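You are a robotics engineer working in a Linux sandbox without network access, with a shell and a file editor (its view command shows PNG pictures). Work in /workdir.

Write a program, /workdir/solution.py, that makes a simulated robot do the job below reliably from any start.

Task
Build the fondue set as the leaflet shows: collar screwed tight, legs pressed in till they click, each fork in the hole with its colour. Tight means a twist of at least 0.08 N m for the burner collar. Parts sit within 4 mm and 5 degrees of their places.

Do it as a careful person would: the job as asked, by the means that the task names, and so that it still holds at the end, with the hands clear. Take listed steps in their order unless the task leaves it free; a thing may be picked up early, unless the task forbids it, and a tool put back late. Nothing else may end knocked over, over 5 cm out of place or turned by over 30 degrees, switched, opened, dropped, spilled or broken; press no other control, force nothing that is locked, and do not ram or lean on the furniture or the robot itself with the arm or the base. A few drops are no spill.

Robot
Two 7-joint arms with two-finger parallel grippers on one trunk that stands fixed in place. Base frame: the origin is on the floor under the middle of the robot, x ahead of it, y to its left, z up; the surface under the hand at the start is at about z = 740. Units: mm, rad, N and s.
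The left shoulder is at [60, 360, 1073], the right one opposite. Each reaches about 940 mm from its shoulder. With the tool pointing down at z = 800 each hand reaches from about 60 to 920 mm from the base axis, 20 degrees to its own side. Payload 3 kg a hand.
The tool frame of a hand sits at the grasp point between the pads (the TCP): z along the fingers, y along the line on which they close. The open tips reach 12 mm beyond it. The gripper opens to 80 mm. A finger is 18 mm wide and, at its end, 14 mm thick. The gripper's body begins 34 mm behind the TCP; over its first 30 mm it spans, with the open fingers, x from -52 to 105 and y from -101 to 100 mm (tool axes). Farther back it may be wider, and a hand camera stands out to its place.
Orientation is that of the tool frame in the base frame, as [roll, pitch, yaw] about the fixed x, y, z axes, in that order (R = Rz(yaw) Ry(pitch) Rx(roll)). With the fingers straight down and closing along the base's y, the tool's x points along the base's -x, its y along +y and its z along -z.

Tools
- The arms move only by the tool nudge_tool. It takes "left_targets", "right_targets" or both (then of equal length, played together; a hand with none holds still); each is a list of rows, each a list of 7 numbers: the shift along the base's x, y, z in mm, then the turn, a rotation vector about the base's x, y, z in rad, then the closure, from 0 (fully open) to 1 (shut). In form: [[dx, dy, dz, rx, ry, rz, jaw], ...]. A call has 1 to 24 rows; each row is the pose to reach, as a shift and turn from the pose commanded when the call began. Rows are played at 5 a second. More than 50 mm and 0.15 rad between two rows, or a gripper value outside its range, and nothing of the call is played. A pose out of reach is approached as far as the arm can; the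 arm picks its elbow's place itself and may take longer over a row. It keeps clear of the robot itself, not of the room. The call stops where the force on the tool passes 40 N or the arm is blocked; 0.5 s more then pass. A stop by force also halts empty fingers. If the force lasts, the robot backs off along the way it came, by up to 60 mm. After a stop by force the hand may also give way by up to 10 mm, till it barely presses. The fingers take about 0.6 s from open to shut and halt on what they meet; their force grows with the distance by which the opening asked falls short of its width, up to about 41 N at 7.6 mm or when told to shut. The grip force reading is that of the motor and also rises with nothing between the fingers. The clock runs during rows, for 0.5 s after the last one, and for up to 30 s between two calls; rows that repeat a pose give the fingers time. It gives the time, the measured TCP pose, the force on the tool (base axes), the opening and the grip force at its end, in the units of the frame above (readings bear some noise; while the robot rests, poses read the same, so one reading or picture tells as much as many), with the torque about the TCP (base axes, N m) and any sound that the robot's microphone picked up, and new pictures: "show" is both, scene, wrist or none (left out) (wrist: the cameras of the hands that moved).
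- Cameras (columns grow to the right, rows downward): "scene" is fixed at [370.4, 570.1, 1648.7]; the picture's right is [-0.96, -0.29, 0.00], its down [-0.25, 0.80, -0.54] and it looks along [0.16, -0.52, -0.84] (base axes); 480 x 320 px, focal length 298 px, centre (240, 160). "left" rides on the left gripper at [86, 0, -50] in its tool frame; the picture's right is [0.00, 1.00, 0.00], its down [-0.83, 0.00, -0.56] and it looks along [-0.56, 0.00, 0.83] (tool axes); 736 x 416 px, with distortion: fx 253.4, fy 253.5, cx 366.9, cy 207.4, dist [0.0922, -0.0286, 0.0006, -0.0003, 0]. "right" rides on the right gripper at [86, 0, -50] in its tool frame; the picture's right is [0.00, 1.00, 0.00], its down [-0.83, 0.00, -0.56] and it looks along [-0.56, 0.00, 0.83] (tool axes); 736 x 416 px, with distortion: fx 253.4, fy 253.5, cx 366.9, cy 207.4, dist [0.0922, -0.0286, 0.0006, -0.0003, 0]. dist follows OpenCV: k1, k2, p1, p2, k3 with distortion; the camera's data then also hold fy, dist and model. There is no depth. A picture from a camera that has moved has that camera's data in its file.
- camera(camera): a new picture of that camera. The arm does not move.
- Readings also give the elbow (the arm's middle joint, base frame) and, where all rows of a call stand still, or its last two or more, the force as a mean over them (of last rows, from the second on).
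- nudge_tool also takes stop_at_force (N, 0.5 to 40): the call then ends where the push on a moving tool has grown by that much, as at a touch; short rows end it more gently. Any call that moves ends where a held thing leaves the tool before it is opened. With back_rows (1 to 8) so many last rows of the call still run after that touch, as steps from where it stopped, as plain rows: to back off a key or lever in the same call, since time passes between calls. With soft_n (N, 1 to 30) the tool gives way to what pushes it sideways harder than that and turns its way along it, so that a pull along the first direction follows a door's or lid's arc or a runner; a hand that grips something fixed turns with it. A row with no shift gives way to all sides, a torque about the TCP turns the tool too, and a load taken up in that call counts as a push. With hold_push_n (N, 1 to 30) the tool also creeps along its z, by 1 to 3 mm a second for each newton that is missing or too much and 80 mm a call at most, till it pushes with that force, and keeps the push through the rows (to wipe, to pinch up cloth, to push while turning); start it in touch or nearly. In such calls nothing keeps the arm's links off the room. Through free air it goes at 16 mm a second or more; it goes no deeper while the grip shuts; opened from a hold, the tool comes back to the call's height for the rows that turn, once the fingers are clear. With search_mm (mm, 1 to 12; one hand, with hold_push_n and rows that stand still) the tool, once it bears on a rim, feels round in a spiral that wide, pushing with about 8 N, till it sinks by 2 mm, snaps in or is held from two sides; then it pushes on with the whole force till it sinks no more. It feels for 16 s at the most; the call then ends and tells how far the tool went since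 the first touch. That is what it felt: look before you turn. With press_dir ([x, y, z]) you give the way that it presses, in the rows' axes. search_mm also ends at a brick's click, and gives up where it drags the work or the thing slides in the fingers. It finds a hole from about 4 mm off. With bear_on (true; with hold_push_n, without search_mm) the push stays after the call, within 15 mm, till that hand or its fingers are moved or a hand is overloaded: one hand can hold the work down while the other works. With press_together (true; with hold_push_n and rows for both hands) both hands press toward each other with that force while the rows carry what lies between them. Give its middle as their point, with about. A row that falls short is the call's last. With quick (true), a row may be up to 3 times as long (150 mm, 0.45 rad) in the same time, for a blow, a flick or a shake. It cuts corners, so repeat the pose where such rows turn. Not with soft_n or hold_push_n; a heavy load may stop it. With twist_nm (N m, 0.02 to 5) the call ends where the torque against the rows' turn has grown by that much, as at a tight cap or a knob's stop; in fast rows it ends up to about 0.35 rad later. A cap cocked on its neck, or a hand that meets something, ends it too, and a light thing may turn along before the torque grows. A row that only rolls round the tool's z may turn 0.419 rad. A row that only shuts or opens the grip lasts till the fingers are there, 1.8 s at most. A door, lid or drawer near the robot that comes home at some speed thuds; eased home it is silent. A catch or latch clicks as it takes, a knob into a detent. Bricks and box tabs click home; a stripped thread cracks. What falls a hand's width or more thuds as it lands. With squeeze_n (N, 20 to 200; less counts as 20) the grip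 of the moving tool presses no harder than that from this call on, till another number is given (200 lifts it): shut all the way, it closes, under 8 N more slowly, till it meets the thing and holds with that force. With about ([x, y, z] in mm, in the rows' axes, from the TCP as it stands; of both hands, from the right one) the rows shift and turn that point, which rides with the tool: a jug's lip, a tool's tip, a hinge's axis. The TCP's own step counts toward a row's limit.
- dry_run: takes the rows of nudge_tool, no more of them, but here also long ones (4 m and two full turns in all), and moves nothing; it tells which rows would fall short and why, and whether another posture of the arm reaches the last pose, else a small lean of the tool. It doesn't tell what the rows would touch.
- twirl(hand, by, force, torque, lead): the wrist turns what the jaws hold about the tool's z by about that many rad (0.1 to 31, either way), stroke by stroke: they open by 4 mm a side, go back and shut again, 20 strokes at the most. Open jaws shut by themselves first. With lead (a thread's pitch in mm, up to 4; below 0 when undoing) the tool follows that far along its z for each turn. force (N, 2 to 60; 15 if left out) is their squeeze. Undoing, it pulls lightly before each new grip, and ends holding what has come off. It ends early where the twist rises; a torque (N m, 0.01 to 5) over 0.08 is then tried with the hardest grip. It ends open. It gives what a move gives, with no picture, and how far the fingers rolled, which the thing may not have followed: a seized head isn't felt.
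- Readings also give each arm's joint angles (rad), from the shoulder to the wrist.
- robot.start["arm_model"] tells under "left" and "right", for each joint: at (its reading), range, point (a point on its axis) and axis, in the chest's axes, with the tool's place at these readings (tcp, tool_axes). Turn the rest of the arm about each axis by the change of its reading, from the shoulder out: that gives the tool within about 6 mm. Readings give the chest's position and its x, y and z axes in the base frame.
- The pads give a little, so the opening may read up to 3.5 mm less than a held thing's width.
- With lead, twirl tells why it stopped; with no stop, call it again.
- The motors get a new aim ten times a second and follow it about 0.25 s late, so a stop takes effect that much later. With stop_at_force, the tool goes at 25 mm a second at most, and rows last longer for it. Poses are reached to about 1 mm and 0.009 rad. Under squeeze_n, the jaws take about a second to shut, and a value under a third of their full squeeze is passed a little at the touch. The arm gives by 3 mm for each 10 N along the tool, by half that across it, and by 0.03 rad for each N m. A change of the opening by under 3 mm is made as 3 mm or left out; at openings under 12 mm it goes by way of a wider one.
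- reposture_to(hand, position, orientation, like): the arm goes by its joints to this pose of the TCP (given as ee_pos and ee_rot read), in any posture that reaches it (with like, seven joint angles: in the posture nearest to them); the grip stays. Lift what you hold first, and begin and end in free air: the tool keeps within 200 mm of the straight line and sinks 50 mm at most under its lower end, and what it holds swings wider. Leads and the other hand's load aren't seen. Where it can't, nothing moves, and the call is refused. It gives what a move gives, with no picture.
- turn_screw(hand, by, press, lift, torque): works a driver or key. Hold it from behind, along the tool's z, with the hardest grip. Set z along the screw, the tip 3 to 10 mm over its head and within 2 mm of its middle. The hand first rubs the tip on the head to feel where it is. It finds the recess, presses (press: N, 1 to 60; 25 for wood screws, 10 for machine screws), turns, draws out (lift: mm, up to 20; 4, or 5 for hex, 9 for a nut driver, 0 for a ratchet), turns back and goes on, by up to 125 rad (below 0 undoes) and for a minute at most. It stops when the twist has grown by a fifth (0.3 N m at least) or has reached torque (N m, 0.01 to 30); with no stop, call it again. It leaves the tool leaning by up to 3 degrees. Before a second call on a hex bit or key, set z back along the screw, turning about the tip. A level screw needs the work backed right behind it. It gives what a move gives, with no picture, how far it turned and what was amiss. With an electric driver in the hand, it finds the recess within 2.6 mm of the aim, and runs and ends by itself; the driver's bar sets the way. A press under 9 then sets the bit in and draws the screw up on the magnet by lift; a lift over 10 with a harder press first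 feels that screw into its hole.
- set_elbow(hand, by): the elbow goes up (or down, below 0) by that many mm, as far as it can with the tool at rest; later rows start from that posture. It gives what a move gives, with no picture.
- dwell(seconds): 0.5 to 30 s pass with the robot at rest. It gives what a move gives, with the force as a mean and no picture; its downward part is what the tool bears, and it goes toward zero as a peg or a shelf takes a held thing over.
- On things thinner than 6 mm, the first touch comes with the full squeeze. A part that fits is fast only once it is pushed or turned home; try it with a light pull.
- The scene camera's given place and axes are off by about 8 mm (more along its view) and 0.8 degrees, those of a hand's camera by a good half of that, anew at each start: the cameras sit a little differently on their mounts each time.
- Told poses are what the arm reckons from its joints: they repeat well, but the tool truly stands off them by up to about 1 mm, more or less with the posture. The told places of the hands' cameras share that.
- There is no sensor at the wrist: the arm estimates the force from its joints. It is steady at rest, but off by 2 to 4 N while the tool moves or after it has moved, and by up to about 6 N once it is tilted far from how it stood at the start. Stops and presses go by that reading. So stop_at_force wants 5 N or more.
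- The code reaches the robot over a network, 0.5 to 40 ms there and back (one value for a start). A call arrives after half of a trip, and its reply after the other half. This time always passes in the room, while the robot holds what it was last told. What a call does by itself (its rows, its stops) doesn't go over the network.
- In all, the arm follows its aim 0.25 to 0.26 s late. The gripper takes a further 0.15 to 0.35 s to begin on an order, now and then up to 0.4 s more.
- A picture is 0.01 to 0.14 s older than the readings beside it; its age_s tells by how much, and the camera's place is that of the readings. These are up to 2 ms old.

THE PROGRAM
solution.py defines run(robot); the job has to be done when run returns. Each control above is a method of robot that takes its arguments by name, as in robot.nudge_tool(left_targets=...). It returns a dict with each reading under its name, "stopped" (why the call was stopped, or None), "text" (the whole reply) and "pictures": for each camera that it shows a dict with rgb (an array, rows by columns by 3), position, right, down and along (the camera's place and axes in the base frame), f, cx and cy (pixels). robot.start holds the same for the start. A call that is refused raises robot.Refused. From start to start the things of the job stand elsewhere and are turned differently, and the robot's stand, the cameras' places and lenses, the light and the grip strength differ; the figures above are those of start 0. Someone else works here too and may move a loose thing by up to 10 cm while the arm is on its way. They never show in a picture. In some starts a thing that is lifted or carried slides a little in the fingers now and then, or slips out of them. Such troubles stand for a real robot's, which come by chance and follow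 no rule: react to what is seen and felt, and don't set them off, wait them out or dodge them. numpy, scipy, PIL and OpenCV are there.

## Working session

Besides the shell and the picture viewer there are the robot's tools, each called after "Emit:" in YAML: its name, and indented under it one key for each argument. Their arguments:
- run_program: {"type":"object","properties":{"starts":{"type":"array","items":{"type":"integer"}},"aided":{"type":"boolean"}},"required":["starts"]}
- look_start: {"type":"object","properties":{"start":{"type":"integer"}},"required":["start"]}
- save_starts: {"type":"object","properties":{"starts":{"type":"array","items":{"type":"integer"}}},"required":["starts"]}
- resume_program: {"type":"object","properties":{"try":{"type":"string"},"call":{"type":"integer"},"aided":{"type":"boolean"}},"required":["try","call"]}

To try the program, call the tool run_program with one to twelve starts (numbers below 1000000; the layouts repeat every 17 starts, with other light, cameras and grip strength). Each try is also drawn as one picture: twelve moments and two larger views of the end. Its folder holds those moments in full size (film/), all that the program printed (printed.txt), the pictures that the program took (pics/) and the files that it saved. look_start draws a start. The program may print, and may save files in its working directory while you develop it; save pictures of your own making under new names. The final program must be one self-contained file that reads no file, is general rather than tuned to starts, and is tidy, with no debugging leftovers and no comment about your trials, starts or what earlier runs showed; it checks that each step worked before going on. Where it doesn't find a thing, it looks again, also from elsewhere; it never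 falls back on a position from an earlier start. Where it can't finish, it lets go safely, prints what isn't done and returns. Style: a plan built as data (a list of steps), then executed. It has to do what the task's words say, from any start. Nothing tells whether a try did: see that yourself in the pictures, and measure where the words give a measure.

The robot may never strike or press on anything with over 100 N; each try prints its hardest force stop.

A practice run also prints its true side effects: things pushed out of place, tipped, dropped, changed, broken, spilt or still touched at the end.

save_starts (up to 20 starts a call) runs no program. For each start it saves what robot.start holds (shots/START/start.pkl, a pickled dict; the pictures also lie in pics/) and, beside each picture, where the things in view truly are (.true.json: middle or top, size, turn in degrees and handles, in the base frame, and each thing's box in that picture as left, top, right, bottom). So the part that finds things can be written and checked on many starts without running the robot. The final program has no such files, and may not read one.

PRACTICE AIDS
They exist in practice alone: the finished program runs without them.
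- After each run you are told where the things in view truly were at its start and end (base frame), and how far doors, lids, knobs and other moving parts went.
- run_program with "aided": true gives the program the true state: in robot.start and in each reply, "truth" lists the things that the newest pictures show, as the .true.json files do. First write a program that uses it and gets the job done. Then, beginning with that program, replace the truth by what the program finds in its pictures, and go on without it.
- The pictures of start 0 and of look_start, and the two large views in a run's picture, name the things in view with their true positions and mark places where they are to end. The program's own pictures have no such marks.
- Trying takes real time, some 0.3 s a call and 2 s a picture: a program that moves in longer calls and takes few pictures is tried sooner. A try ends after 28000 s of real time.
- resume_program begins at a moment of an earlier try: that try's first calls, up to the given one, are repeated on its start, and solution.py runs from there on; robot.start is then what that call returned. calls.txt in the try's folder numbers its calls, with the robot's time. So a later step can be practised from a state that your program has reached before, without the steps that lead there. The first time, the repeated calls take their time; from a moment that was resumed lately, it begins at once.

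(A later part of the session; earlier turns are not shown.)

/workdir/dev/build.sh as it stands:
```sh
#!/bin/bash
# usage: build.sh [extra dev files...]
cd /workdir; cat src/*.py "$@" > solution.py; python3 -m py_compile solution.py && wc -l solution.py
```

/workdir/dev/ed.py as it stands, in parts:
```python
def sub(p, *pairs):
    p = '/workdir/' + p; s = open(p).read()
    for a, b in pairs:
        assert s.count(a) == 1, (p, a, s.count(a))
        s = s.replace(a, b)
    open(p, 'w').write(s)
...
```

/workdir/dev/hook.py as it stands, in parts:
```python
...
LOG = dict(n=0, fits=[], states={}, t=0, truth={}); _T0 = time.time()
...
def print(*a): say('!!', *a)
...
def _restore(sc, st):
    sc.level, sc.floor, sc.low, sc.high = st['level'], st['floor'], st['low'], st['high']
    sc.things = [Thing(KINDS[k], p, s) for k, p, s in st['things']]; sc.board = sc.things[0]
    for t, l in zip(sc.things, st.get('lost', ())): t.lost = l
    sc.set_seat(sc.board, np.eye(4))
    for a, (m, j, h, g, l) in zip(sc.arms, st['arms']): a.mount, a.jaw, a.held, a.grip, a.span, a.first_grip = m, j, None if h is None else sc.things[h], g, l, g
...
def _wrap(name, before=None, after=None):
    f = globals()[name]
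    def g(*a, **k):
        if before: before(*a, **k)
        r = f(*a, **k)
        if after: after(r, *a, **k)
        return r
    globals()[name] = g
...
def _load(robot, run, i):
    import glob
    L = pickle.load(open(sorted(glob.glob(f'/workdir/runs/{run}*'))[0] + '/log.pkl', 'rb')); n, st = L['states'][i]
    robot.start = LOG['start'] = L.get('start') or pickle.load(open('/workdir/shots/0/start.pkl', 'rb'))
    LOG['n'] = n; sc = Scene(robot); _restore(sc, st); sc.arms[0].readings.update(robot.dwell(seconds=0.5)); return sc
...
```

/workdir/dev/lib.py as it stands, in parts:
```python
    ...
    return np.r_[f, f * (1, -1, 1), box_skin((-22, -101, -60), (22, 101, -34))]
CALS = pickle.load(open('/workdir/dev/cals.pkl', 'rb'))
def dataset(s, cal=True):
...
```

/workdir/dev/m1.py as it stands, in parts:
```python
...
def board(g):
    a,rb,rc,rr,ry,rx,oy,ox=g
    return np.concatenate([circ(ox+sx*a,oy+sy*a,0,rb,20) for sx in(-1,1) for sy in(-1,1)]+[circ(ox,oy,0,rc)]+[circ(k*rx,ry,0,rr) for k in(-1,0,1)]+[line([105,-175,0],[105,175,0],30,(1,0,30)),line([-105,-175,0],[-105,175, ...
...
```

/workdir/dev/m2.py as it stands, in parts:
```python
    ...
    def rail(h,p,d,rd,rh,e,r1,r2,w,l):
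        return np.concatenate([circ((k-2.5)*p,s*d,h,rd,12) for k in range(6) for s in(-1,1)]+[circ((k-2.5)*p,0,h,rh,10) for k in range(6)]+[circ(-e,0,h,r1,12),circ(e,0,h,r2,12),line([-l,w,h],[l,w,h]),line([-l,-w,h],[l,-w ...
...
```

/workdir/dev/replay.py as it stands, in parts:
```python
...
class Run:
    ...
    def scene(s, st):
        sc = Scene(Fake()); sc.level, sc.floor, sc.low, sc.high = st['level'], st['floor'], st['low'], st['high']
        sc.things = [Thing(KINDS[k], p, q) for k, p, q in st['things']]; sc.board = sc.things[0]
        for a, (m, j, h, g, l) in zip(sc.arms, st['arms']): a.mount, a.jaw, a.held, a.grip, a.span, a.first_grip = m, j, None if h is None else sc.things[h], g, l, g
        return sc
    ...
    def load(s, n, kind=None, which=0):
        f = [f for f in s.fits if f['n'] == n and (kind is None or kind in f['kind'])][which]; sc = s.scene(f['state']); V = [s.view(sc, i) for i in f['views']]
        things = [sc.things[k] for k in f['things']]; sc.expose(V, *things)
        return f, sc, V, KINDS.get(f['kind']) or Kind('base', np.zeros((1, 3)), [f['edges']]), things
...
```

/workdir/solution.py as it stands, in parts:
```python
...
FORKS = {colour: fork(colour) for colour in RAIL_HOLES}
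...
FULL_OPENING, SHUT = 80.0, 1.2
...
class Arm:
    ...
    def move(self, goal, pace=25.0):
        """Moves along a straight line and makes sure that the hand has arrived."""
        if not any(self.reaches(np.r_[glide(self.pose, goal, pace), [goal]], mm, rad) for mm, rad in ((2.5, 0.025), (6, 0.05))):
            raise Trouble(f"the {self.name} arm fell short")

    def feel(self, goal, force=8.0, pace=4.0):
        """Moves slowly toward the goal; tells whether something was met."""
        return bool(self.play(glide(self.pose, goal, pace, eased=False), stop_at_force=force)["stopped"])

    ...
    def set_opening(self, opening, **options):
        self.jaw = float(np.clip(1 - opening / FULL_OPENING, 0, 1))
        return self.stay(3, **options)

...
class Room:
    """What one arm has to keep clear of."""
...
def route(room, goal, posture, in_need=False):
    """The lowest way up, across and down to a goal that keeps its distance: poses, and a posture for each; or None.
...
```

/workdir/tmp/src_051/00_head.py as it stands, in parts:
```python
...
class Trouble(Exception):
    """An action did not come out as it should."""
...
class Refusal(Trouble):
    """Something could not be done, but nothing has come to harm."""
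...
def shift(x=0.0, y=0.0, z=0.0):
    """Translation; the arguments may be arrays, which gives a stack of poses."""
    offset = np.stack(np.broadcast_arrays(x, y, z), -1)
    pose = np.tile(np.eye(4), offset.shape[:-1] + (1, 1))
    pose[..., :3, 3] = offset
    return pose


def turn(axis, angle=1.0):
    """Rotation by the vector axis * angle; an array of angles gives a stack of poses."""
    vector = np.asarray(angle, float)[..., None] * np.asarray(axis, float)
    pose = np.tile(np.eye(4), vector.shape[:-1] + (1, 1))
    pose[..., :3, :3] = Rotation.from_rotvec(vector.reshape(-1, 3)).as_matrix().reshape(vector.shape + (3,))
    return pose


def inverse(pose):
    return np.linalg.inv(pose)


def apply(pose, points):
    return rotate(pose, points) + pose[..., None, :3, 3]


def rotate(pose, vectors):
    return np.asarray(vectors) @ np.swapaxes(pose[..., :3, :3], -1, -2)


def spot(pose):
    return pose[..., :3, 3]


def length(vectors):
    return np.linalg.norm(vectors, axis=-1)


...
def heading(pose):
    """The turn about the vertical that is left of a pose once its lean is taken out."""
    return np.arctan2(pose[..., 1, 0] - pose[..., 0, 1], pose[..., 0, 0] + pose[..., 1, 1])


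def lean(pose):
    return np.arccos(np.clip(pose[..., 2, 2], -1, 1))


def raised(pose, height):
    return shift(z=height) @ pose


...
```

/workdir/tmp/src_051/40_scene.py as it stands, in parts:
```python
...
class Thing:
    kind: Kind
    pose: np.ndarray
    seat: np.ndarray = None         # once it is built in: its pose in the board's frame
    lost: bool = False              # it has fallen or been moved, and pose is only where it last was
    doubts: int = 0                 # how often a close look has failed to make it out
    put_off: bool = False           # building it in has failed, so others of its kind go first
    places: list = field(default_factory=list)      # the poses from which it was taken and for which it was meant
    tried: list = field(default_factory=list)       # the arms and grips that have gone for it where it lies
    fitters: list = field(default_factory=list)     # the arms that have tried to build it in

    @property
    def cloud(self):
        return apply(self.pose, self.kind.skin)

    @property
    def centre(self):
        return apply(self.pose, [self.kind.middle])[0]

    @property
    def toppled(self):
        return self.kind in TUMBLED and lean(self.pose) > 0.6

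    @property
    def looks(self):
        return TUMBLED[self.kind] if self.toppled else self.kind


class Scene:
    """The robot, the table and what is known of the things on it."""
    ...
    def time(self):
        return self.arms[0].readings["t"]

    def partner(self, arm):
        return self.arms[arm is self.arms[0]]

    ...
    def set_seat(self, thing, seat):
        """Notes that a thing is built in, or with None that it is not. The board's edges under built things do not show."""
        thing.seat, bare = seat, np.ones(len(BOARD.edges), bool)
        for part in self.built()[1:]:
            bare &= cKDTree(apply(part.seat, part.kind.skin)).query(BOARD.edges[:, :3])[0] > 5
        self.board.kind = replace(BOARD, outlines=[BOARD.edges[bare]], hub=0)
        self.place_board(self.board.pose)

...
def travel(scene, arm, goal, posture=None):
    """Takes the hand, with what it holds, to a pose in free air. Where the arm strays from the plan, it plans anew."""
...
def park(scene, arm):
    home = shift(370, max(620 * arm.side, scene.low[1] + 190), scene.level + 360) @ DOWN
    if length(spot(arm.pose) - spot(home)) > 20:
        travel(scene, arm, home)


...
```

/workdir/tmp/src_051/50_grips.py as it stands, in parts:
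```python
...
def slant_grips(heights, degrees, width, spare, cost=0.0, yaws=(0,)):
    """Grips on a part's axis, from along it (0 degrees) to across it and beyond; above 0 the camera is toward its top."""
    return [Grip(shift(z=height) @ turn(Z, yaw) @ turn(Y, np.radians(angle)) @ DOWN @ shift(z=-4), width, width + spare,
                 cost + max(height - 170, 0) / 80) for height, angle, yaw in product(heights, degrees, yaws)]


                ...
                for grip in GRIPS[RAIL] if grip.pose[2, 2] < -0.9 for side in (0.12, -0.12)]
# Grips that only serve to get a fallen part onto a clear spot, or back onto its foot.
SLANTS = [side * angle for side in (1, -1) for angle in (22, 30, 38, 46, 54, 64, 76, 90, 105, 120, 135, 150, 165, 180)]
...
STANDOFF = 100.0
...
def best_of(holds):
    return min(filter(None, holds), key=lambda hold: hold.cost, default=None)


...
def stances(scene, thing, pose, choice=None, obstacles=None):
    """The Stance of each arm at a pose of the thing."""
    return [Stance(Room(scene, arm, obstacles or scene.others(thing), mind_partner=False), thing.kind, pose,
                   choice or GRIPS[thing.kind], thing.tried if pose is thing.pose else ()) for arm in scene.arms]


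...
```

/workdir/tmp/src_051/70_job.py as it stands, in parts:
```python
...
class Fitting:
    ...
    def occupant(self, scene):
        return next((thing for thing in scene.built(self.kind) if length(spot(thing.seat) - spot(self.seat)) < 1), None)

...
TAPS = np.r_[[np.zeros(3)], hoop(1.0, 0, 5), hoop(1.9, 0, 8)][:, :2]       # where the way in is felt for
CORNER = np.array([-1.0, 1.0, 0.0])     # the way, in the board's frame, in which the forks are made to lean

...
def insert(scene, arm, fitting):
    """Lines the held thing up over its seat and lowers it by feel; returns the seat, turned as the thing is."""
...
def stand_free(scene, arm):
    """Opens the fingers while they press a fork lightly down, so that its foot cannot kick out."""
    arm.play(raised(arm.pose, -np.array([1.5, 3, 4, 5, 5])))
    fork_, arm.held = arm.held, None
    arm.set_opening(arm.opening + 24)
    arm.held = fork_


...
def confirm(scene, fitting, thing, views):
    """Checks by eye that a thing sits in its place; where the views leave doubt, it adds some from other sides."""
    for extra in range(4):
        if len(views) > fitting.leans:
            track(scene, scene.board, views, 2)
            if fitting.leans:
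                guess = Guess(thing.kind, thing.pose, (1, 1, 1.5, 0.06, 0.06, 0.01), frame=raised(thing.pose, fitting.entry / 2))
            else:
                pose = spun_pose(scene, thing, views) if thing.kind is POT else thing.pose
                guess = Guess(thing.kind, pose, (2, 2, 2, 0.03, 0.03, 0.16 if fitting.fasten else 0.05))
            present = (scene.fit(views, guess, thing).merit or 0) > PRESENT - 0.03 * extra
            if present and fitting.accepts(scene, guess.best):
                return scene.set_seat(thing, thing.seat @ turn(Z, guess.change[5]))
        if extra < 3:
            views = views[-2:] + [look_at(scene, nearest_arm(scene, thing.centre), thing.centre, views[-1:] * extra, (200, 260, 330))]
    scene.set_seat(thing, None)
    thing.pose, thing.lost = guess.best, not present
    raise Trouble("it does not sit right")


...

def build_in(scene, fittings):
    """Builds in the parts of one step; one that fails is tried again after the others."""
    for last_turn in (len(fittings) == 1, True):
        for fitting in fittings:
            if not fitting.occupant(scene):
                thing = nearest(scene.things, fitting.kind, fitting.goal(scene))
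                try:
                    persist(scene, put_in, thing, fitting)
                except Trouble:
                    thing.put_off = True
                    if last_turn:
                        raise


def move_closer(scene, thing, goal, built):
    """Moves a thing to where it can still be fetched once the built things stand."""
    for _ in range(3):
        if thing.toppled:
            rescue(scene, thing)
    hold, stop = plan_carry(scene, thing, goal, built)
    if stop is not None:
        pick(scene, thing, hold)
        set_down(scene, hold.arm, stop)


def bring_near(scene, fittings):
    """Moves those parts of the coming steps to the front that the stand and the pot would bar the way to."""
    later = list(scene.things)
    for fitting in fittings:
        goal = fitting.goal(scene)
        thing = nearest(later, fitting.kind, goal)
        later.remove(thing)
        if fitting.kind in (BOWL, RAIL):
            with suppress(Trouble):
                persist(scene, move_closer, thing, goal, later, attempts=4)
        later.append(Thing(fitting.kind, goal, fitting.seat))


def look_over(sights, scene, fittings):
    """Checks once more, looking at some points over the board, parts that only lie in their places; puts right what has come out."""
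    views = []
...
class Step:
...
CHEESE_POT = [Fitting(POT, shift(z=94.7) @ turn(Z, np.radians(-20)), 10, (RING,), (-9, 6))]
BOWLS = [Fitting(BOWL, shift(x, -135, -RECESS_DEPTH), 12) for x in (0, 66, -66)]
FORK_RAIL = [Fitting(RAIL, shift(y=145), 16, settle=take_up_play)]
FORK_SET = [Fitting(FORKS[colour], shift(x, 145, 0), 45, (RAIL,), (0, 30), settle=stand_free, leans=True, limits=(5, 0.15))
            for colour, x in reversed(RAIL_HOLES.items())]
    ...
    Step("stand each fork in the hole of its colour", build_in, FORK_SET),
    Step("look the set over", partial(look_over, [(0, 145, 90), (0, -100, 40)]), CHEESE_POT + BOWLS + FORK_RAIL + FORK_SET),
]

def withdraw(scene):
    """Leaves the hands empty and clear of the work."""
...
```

```bash
cd /workdir; cp -r src tmp/src_052; cat > /tmp/e.py <<'EOF'
import sys; sys.path.insert(0, '/workdir/dev')
from ed import sub
sub('/workdir/src/40_scene.py', ("""    lost: bool = False              # it has fallen""", """    seen: np.ndarray = None         # that pose as it was last measured
    lost: bool = False              # it has fallen"""))
sub('/workdir/src/50_grips.py', ("""# Grips that only serve to get a fallen""", """# Grips from above on a fork that stands in the rail.
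CAP_GRIPS = [replace(grip, pose=shift(x) @ grip.pose, cost=abs(x) / 5 + abs(angle) / 40)
             for x, angle in product((0, 4, -4), (0, 20, -20, 35, -35)) for grip in slant_grips((201,), (angle,), 12.3, 14)]
# Grips that only serve to get a fallen"""))
sub('/workdir/src/70_job.py', ("""                return scene.set_seat(thing, thing.seat @ turn(Z, guess.change[5]))""",
"""                thing.seen = inverse(scene.board.pose) @ guess.best
                return scene.set_seat(thing, thing.seat @ turn(Z, guess.change[5]))"""),
("""    build_in(scene, fittings)


# ----""", '''    build_in(scene, fittings)


def as_seen(scene, thing):
    """A copy of a thing that, if it is a fork in the rail, leans as it was seen to."""
    if thing.kind not in FORKS.values():
        return thing
    return replace(thing, pose=scene.board.pose @ raised(thing.seen, -spot(thing.seen)[2]))


def straighten(scene, fitting):
    """Takes a fork by its cap and, without drawing it out, leads its foot into the corner where it leans the least."""
    thing = fitting.occupant(scene)
    others = [as_seen(scene, other) for other in scene.others(thing)]
    hold = best_of(map(cheapest, stances(scene, thing, as_seen(scene, thing).pose, CAP_GRIPS, others)))
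    if not hold:
        raise Refusal("no hand can take it")
    arm, tool, goal = hold.arm, hold.pose @ hold.grip.pose, fitting.goal(scene)
    upright = shift(*4.5 * rotate(scene.board.pose, CORNER)) @ goal @ turn(Z, heading(inverse(goal) @ hold.pose))
    park(scene, scene.partner(arm))
    arm.set_opening(hold.grip.opening)
    travel(scene, arm, raised(tool, STANDOFF), hold.posture)
    try:
        arm.move(raised(tool, 32))
        arm.move(raised(tool, 28), 5)
        if arm.feel(tool, 6):
            raise Trouble("the fingers met something")
        arm.set_opening(0)
        if abs(arm.opening - hold.grip.width) > 4:
            raise Trouble("the fingers missed it")
        grip = inverse(hold.pose) @ arm.pose
        arm.move(raised(arm.pose, 3), 2)
        arm.move(raised(upright @ grip, 3), 3)
        stand_free(scene, arm)
    finally:
        if arm.jaw == 1:
            arm.set_opening(hold.grip.opening)
        arm.move(raised(arm.pose, 80), 15)


def straighten_forks(scene, fittings):
    """Straightens the forks that lean too far, and looks at all of them again."""
    for rounds_left in (3, 2, 1, 0):
        leans = {fitting: lean(fitting.occupant(scene).seen) for fitting in fittings}
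        askew = [fitting for fitting in fittings if leans[fitting] > np.radians(4.4 if rounds_left else 5)]
        if not askew:
            return
        if not rounds_left:
            raise Trouble(f"the {askew[0].kind.name} still leans by {np.degrees(leans[askew[0]]):.0f} degrees")
        for fitting in askew:
            try:
                straighten(scene, fitting)
            except Trouble as trouble:
                print(f"Mishap with the {fitting.kind.name}: {trouble}.")
        look_over([RAIL_SIGHT], scene, FORK_RAIL + fittings)


# ----'''),
("""CORNER = np.array(""", """RAIL_SIGHT = (0, 145, 90)               # the point over the board at which the forks are looked at
CORNER = np.array("""),
("""partial(look_over, [(0, 145, 90), (0, -100, 40)]), CHEESE_POT + BOWLS + FORK_RAIL + FORK_SET),
""", """partial(look_over, [RAIL_SIGHT, (0, -100, 40)]), CHEESE_POT + BOWLS + FORK_RAIL + FORK_SET),
    Step("straighten the forks that lean too far", straighten_forks, FORK_SET),
"""))
EOF
python3 /tmp/e.py; grep -n 'Thing(' src/*.py
cat > dev/x_str.py <<'EOF'


def _show(robot, sc, tag):
    T = {}
    for k, v in LOG['truth'].items():
        if 'dipping' in k or 'rail' in k: T[k.split()[0]] = v[-1][1]
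    out = []
    for f in FORK_SET:
        t = T.get(f.kind.name.split()[0]); s = f.occupant(sc).seen
        out.append(f"{f.kind.name[:3]} seen {np.degrees(lean(s)):.1f} {(apply(s, [(0, 0, 107.5)])[0] - spot(f.seat))[:2].round(1)} true {t['tilt']} {(apply(inverse(f.goal(sc)), [t['centre']])[0])[:2].round(1)}")
    _print(tag, LOG['n'], '\n  ' + '\n  '.join(out))
def _spoil(sc, f, d):
    thing = f.occupant(sc); others = [as_seen(sc, o) for o in sc.others(thing)]
    hold = best_of(map(cheapest, stances(sc, thing, as_seen(sc, thing).pose, CAP_GRIPS, others)))
    if not hold: return _print('no hold', f.kind.name)
    arm, tool, goal = hold.arm, hold.pose @ hold.grip.pose, f.goal(sc)
    d = rotate(sc.board.pose, np.array(d, float))
    bad = shift(*(spot(goal) - 1.8 * d)) @ turn(np.cross(Z, d), 0.095 * length(d)) if 0 else shift(*(spot(goal) - 1.8 * d)) @ turn(np.cross(Z, 0.09 * d)) @ shift(*-spot(goal)) @ goal @ turn(Z, heading(inverse(goal) @ hold.pose))
    park(sc, sc.partner(arm)); arm.set_opening(hold.grip.opening); travel(sc, arm, raised(tool, STANDOFF), hold.posture)
    arm.move(raised(tool, 30)); arm.feel(tool, 6); arm.set_opening(0); _print('spoil', f.kind.name, arm.name, arm.opening, 'cost %.1f' % hold.cost)
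    grip = inverse(hold.pose) @ arm.pose
    arm.move(raised(arm.pose, 3), 2); arm.move(raised(bad @ grip, 3), 3); stand_free(sc, arm); arm.move(raised(arm.pose, 80), 15)
    thing.seen = inverse(sc.board.pose) @ bad
def dev_run(robot):
    sc = _load(robot, '051_start227', 19); LOG['n'] = 808
    for a in sc.arms: a.held, a.jaw = None, 1 - a.opening / FULL_OPENING
    sc.set_seat(next(t for t in sc.things if t.kind is FORKS['red']), FORK_SET[-1].seat)
    look_over([RAIL_SIGHT], sc, FORK_RAIL + FORK_SET); _show(robot, sc, 'first')
    for i, d in ((3, (-1, 1, 0)), (1, (-1, 1, 0)), (0, (1, 1, 0))):
        try: _spoil(sc, FORK_SET[i], d)
        except Trouble as e: _print('spoil', e)
    look_over([RAIL_SIGHT], sc, FORK_RAIL + FORK_SET); _show(robot, sc, 'spoilt')
    try: straighten_forks(sc, FORK_SET)
    finally: _show(robot, sc, 'after')
    withdraw(sc)
_wrap('straighten', lambda sc, f: _print('straighten', f.kind.name))
EOF
grep -n -A14 '^def turn' src/00_head.py; dev/build.sh dev/hook.py dev/x_str.py; cat > /tmp/t.py <<'EOF'
import os, time; os.chdir('/tmp')
exec(open('/workdir/solution.py').read())
L = pickle.load(open('/workdir/runs/051_start227/log.pkl','rb'))
class R:
    start = L['start']
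n, st = L['states'][19]
sc = Scene(R); _restore(sc, st); sc.arms[0].readings.update(L['reads'][max(L['reads'])])
sc.set_seat(next(t for t in sc.things if t.kind is FORKS['red']), FORK_SET[-1].seat)
for f in FORK_SET: f.occupant(sc).seen = shift(*spot(f.seat)) @ turn(np.cross(Z, 0.04*CORNER))
for i, d in ((3, (-1, 1, 0)), (1, (-1, 1, 0)), (0, (1, 1, 0))): FORK_SET[i].occupant(sc).seen = shift(*(spot(FORK_SET[i].seat) - 1.5*np.array(d))) @ turn(np.cross(Z, 0.088*np.array(d)))
for f in FORK_SET:
    t0 = time.time(); thing = f.occupant(sc); others = [as_seen(sc, o) for o in sc.others(thing)]
    h = best_of(map(cheapest, stances(sc, thing, as_seen(sc, thing).pose, CAP_GRIPS, others)))
    _print(f.kind.name, h and (h.arm.name, round(h.cost,1), (h.pose @ h.grip.pose)[:3].round(2).T.tolist()), round(time.time()-t0,1))
EOF
python3 /tmp/t.py
```

```text
src/40_scene.py:313:        scene.board = Thing(BOARD, pose, np.eye(4))
src/40_scene.py:352:                scene.things += [Thing(LEG_BLOCK, pose)] + [Thing(LEG, pose @ hole) for hole in BLOCK_HOLES]
src/40_scene.py:354:                scene.things.append(Thing(kind, pose))
src/40_scene.py:356:    scene.things.append(Thing(FORK_RACK, shift(*np.median(spot(racks), 0)) @ turn(Z, np.median(heading(racks)))))
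src/70_job.py:305:        later.append(Thing(fitting.kind, goal, fitting.seat))
42:def turn(axis, angle=1.0):
43-    """Rotation by the vector axis * angle; an array of angles gives a stack of poses."""
44-    vector = np.asarray(angle, float)[..., None] * np.asarray(axis, float)
45-    pose = np.tile(np.eye(4), vector.shape[:-1] + (1, 1))
46-    pose[..., :3, :3] = Rotation.from_rotvec(vector.reshape(-1, 3)).as_matrix().reshape(vector.shape + (3,))
47-    return pose
48-
49-
50-def inverse(pose):
51-    return np.linalg.inv(pose)
52-
53-
54-def apply(pose, points):
55-    return rotate(pose, points) + pose[..., None, :3, 3]
56-
--
74:def turn_between(start, end):
75-    """Rotation vector, in base axes, that takes one orientation to the other."""
76-    return Rotation.from_matrix(end[..., :3, :3] @ np.swapaxes(start[..., :3, :3], -1, -2)).as_rotvec()
77-
78-
79-def heading(pose):
80-    """The turn about the vertical that is left of a pose once its lean is taken out."""
81-    return np.arctan2(pose[..., 1, 0] - pose[..., 0, 1], pose[..., 0, 0] + pose[..., 1, 1])
82-
83-
84-def lean(pose):
85-    return np.arccos(np.clip(pose[..., 2, 2], -1, 1))
86-
87-
88-def raised(pose, height):
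2490 solution.py
Traceback (most recent call last):
  File "/tmp/e.py", line 3, in <module>
    sub('/workdir/src/40_scene.py', ("""    lost: bool = False              # it has fallen""", """    seen: np.ndarray = None         # that pose as it was last measured
    ~~~^^^^^^^^^^^^^^^^^^^^^^^^^^^^^^^^^^^^^^^^^^^^^^^^^^^^^^^^^^^^^^^^^^^^^^^^^^^^^^^^^^^^^^^^^^^^^^^^^^^^^^^^^^^^^^^^^^^^^^^^^^^^^^^^^^^^^^^^^^^^^^^^^^^^^^^^^^^^^^^^^^^
        lost: bool = False              # it has fallen"""))
        ^^^^^^^^^^^^^^^^^^^^^^^^^^^^^^^^^^^^^^^^^^^^^^^^^^^^
  File "/workdir/dev/ed.py", line 2, in sub
    p = '/workdir/' + p; s = open(p).read()
                             ~~~~^^^
FileNotFoundError: [Errno 2] No such file or directory: '/workdir//workdir/src/40_scene.py'
Traceback (most recent call last):
  File "/tmp/t.py", line 2, in <module>
    exec(open('/workdir/solution.py').read())
    ~~~~^^^^^^^^^^^^^^^^^^^^^^^^^^^^^^^^^^^^^
  File "<string>", line 2490, in <module>
  File "<string>", line 2406, in _wrap
KeyError: 'straighten'
```

```bash
cd /workdir; sed -i "s#'/workdir/src#'src#" /tmp/e.py; python3 /tmp/e.py; dev/build.sh dev/hook.py dev/x_str.py; python3 /tmp/t.py
```

```text
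2551 solution.py
purple fork ('left', np.float64(0.5), [[-0.99, -0.06, 0.09], [-0.06, 0.99, -0.09], [-0.08, -0.09, -0.99], [734.34, 102.22, 968.88]]) 0.2
white fork ('left', np.float64(2.2), [[-0.99, -0.06, -0.09], [-0.06, 0.99, -0.09], [0.09, -0.08, -0.99], [679.43, 98.94, 969.36]]) 0.3
blue fork ('left', np.float64(2.4), [[-1.0, -0.06, -0.04], [-0.06, 1.0, -0.04], [0.04, -0.04, -1.0], [654.3, 89.11, 970.17]]) 0.3
green fork ('left', np.float64(2.2), [[-0.99, -0.06, -0.09], [-0.06, 0.99, -0.09], [0.09, -0.08, -0.99], [627.53, 95.83, 969.47]]) 0.3
yellow fork ('left', np.float64(2.4), [[-1.0, -0.06, -0.04], [-0.06, 1.0, -0.04], [0.04, -0.04, -1.0], [602.39, 86.0, 970.29]]) 0.3
red fork ('left', np.float64(0.3), [[-1.0, -0.06, -0.04], [-0.06, 1.0, -0.04], [0.04, -0.04, -1.0], [580.43, 84.69, 970.5]]) 0.2
```

Emit:
resume_program:
  try: "051_start227"
  call: 808
  aided: true

```text
start 227: the program ran to its end; ended at 1742 s after 151 calls; force stops 0; side effects: none; picture: runs/053_start227/film.png
truly, at the start (base frame, mm): fondue board middle [663.0, -64.0, 761.0], turned -87.0 degrees; burner bowl middle [574.0, -306.0, 753.0], turned -76.0 degrees; fuel cup middle [469.0, -331.0, 756.0], turned -115.0 degrees; snuffer middle [472.0, -62.0, 753.0], turned 93.0 degrees; pot ring middle [500.0, -497.0, 748.0], turned 41.0 degrees; cheese pot middle [810.0, -462.0, 778.0], turned -148.0 degrees; fork rail middle [855.0, 255.0, 762.0], turned -78.0 degrees; red dipping fork middle [598.0, 222.0, 760.0], turned -86.0 degrees; yellow dipping fork middle [591.0, 324.0, 760.0], turned -86.0 degrees; green dipping fork middle [603.0, 154.0, 760.0], turned -86.0 degrees; blue dipping fork middle [594.0, 290.0, 760.0], turned -86.0 degrees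; white dipping fork middle [601.0, 188.0, 760.0], turned -86.0 degrees; purple dipping fork middle [596.0, 256.0, 760.0], turned -86.0 degrees; pickle bowl middle [858.0, -6.0, 761.0], turned -55.0 degrees; pickle bowl middle [842.0, 123.0, 761.0], turned -64.0 degrees; pickle bowl middle [831.0, -246.0, 761.0], turned -75.0 degrees
truly, at the end (base frame, mm): fondue board middle [663.0, -64.0, 761.0], turned -87.0 degrees; burner bowl middle [633.0, -65.0, 767.0], turned -89.0 degrees; snuffer middle [662.0, -64.0, 807.0], turned 67.0 degrees; pot ring middle [664.0, -63.0, 860.0], turned 93.0 degrees; cheese pot middle [701.0, -74.0, 898.0], turned 73.0 degrees; fork rail middle [654.0, 81.0, 788.0], turned -87.0 degrees; red dipping fork middle [586.0, 80.0, 874.0], turned 116.0 degrees; yellow dipping fork middle [609.0, 82.0, 873.0], turned 116.0 degrees; green dipping fork middle [638.0, 84.0, 873.0], turned 116.0 degrees; blue dipping fork middle [664.0, 85.0, 874.0], turned 116.0 degrees; white dipping fork middle [690.0, 87.0, 874.0], turned 116.0 degrees; purple dipping fork middle [717.0, 91.0, 873.0], turned 116.0 degrees; pickle bowl middle [672.0, -199.0, 775.0], turned -111.0 degrees; pickle bowl middle [605.0, -202.0, 775.0], turned 0.0 degrees; pickle bowl middle [737.0, -194.0, 775.0], turned 20.0 degrees; burner collar middle [662.0, -65.0, 787.0], turned -59.0 degrees
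first 821 
  pur seen 3.7 [-4.8  4.3] true 2 [-3.4  2.8]
  whi seen 4.0 [-4.2  5.3] true 2 [-3.3  4.4]
  blu seen 3.0 [-4.1  4. ] true 2 [-3.4  3. ]
  gre seen 1.9 [-2.8  3.8] true 1 [-2.5  3.5]
  yel seen 3.7 [-4.5  5.7] true 3 [-4.4  5.2]
  red seen 2.1 [-3.   3.8] true 2 [-2.5  3.7]
spoil green fork left 11.5 cost 0.9
spoil white fork left 11.5 cost 0.6
spoil purple fork left 11.5 cost 0.4
spoilt 864 
  pur seen 7.1 [6.7 8.3] true 7 [7.9 7.5]
  whi seen 7.2 [-8.   8.3] true 7 [-7.1  8. ]
  blu seen 3.1 [-2.9  3. ] true 3 [-4.3  5.4]
  gre seen 7.1 [-7.7  8.4] true 7 [-7.2  8.2]
  yel seen 6.2 [-5.8  8.6] true 6 [-5.3  7.7]
  red seen 3.9 [-4.1  6. ] true 3 [-3.4  6.2]
straighten purple fork
straighten white fork
straighten green fork
straighten yellow fork
straighten blue fork
straighten red fork
after 955 
  pur seen 4.1 [-1.6  6.1] true 3 [-0.9  5.7]
  whi seen 3.0 [-3.4  4.1] true 1 [-2.1  3.3]
  blu seen 1.8 [-2.7  3.3] true 1 [-2.2  2.9]
  gre seen 2.2 [-2.5  4.3] true 2 [-2.2  3.5]
  yel seen 3.0 [-5.3  3.6] true 3 [-5.3  3.3]
  red seen 1.4 [-2.7  2.7] true 1 [-2.4  2.7]
```

```bash
cd /workdir; dev/build.sh; python3 -c "
import solution as s; print([x.title for x in s.PLAN][-2:])"; grep -c 'pickle\.\|_wrap\|LOG' solution.py; cp solution.py tmp/solution_clean_053.py; cp -r src tmp/src_053
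```

```text
2417 solution.py
['look the set over', 'straighten the forks that lean too far']
0
```

```bash
cd /workdir; dev/build.sh dev/hook.py >/dev/null; cp solution.py /tmp/hooked.py; dev/build.sh; cmp solution.py tmp/solution_clean_053.py && echo clean
cat > /tmp/t2.py <<'EOF'
import os, time, glob; os.chdir('/tmp')
exec(open('/tmp/hooked.py').read())
rng = np.random.default_rng(0); seen = set()
for r in sorted(glob.glob('/workdir/runs/051_start*')) + sorted(glob.glob('/workdir/runs/049_start*')):
    lay = int(r.split('start')[1]) % 17
    L = pickle.load(open(r + '/log.pkl', 'rb'))
    if lay in seen or 19 not in L['states']: continue
    seen.add(lay)
    class R: start = L['start']
    sc = Scene(R); _restore(sc, L['states'][19][1])
    for a in sc.arms: a.held = None
    if L.get('reads'): sc.arms[0].readings.update(L['reads'][max(L['reads'])])
    for f in FORK_SET:
        if not f.occupant(sc): sc.set_seat(next(t for t in sc.things if t.kind is f.kind), f.seat)
    res = ''
    for trial in range(6):
        for f in FORK_SET: f.occupant(sc).seen = shift(*spot(f.seat)) @ turn(np.cross(Z, rng.uniform(0.015, 0.05) * CORNER))
        f = FORK_SET[trial]; d = np.array([(-1, 1, 0), (-1, 1, 0), (1, 1, 0), (-1, -1, 0), (1, -1, 0)][rng.integers(5)], float)
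        thing = f.occupant(sc); thing.seen = shift(*(spot(f.seat) - 1.5 * d)) @ turn(np.cross(Z, 0.088 * d))
        h = best_of(map(cheapest, stances(sc, thing, as_seen(sc, thing).pose, CAP_GRIPS, [as_seen(sc, o) for o in sc.others(thing)])))
        ok = h and route(Room(sc, h.arm, sc.things), raised(h.pose @ h.grip.pose, STANDOFF), h.posture)
        res += ' ' + (h.arm.name[0] + ('' if ok else '!') if h else f'NONE{f.kind.name[:3]}{d[:2]}')
    _print(lay, res, flush=True)
EOF
(timeout 150 python3 /tmp/t2.py > /tmp/t2.out 2>&1 &) ; cd dev; timeout 150 python3 fake.py 10 2>&1 | tail -8; sleep 5; cat /tmp/t2.out; cd ..; cmp solution.py tmp/solution_clean_053.py && echo clean
```

```text
2417 solution.py
clean
10: snuL0.3 L0.3 R0.5 R0.6 R0.7 {260,90} {260,90} rinR0.6 potR0.5 {280,85} bowR0.8 bowR1.0 bowL0.7 raiL4.2 purL2.9(74,150) > purL2.0(74,200) {360,77} whiL3.7(74,150) > whiL2.0(74,200) {360,62} bluL2.6(74,150) > bluL1.4(74,200) {360,62} greL2.7(74,204) {360,58} yelL0.4(74,153) {360,73} redL0.7(74,138) {360,73} {260,90} {260,90} {260,87} {260,90} | 971s sim 63s
3  r r l l r r
4  l r l l r r
5  l l l l l l
6  l l l r r r
7  l l l l l l
8  r l l l l l
9  l l l l l l
10  l l l l l l
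11  l l l l l l
12  l l l l l l
13  l l r NONEgre[1. 1.] l l
14  l l l l l l
15  l l l l NONEyel[1. 1.] l
16  l l l l l l
0  l l l l l l
1  l l l l l l
clean
```

```bash
cd /workdir; diff tmp/solution_clean_051.py solution.py
```

```text
921a922
>     seen: np.ndarray = None         # that pose as it was last measured
1325a1327,1329
> # Grips from above on a fork that stands in the rail.
> CAP_GRIPS = [replace(grip, pose=shift(x) @ grip.pose, cost=abs(x) / 5 + abs(angle) / 40)
>              for x, angle in product((0, 4, -4), (0, 20, -20, 35, -35)) for grip in slant_grips((201,), (angle,), 12.3, 14)]
2061a2066
> RAIL_SIGHT = (0, 145, 90)               # the point over the board at which the forks are looked at
2163a2169
>                 thing.seen = inverse(scene.board.pose) @ guess.best
2296a2303,2356
> def as_seen(scene, thing):
>     """A copy of a thing that, if it is a fork in the rail, leans as it was seen to."""
>     if thing.kind not in FORKS.values():
>         return thing
>     return replace(thing, pose=scene.board.pose @ raised(thing.seen, -spot(thing.seen)[2]))
> 
> 
> def straighten(scene, fitting):
>     """Takes a fork by its cap and, without drawing it out, leads its foot into the corner where it leans the least."""
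>     thing = fitting.occupant(scene)
>     others = [as_seen(scene, other) for other in scene.others(thing)]
>     hold = best_of(map(cheapest, stances(scene, thing, as_seen(scene, thing).pose, CAP_GRIPS, others)))
>     if not hold:
>         raise Refusal("no hand can take it")
>     arm, tool, goal = hold.arm, hold.pose @ hold.grip.pose, fitting.goal(scene)
>     upright = shift(*4.5 * rotate(scene.board.pose, CORNER)) @ goal @ turn(Z, heading(inverse(goal) @ hold.pose))
>     park(scene, scene.partner(arm))
>     arm.set_opening(hold.grip.opening)
>     travel(scene, arm, raised(tool, STANDOFF), hold.posture)
>     try:
>         arm.move(raised(tool, 32))
>         arm.move(raised(tool, 28), 5)
>         if arm.feel(tool, 6):
>             raise Trouble("the fingers met something")
>         arm.set_opening(0)
>         if abs(arm.opening - hold.grip.width) > 4:
>             raise Trouble("the fingers missed it")
>         grip = inverse(hold.pose) @ arm.pose
>         arm.move(raised(arm.pose, 3), 2)
>         arm.move(raised(upright @ grip, 3), 3)
>         stand_free(scene, arm)
>     finally:
>         if arm.jaw == 1:
>             arm.set_opening(hold.grip.opening)
>         arm.move(raised(arm.pose, 80), 15)
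> 
> 
> def straighten_forks(scene, fittings):
>     """Straightens the forks that lean too far, and looks at all of them again."""
>     for rounds_left in (3, 2, 1, 0):
>         leans = {fitting: lean(fitting.occupant(scene).seen) for fitting in fittings}
>         askew = [fitting for fitting in fittings if leans[fitting] > np.radians(4.4 if rounds_left else 5)]
>         if not askew:
>             return
>         if not rounds_left:
>             raise Trouble(f"the {askew[0].kind.name} still leans by {np.degrees(leans[askew[0]]):.0f} degrees")
>         for fitting in askew:
>             try:
>                 straighten(scene, fitting)
>             except Trouble as trouble:
>                 print(f"Mishap with the {fitting.kind.name}: {trouble}.")
>         look_over([RAIL_SIGHT], scene, FORK_RAIL + fittings)
> 
> 
2329c2389,2390
<     Step("look the set over", partial(look_over, [(0, 145, 90), (0, -100, 40)]), CHEESE_POT + BOWLS + FORK_RAIL + FORK_SET),
---
>     Step("look the set over", partial(look_over, [RAIL_SIGHT, (0, -100, 40)]), CHEESE_POT + BOWLS + FORK_RAIL + FORK_SET),
>     Step("straighten the forks that lean too far", straighten_forks, FORK_SET),
```

```bash
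cd /workdir; grep -n 'print\|confirm\|import\|PLAN\|run(' dev/fake.py | cut -c1-220; cmp solution.py tmp/solution_clean_053.py && echo clean; python3 -c "import solution; print(len(solution.PLAN), 'steps')"
```

```text
2:import warnings; warnings.simplefilter("ignore")
3:from t11 import *
4:import lib, traceback
35:lib.print = lambda *a: out.append('[!! ' + ' '.join(map(str, a)).replace('mishap: ', '') + ']')
62:            for st in PLAN[1:]: st.action(sc, st.fittings)
clean
15 steps
```

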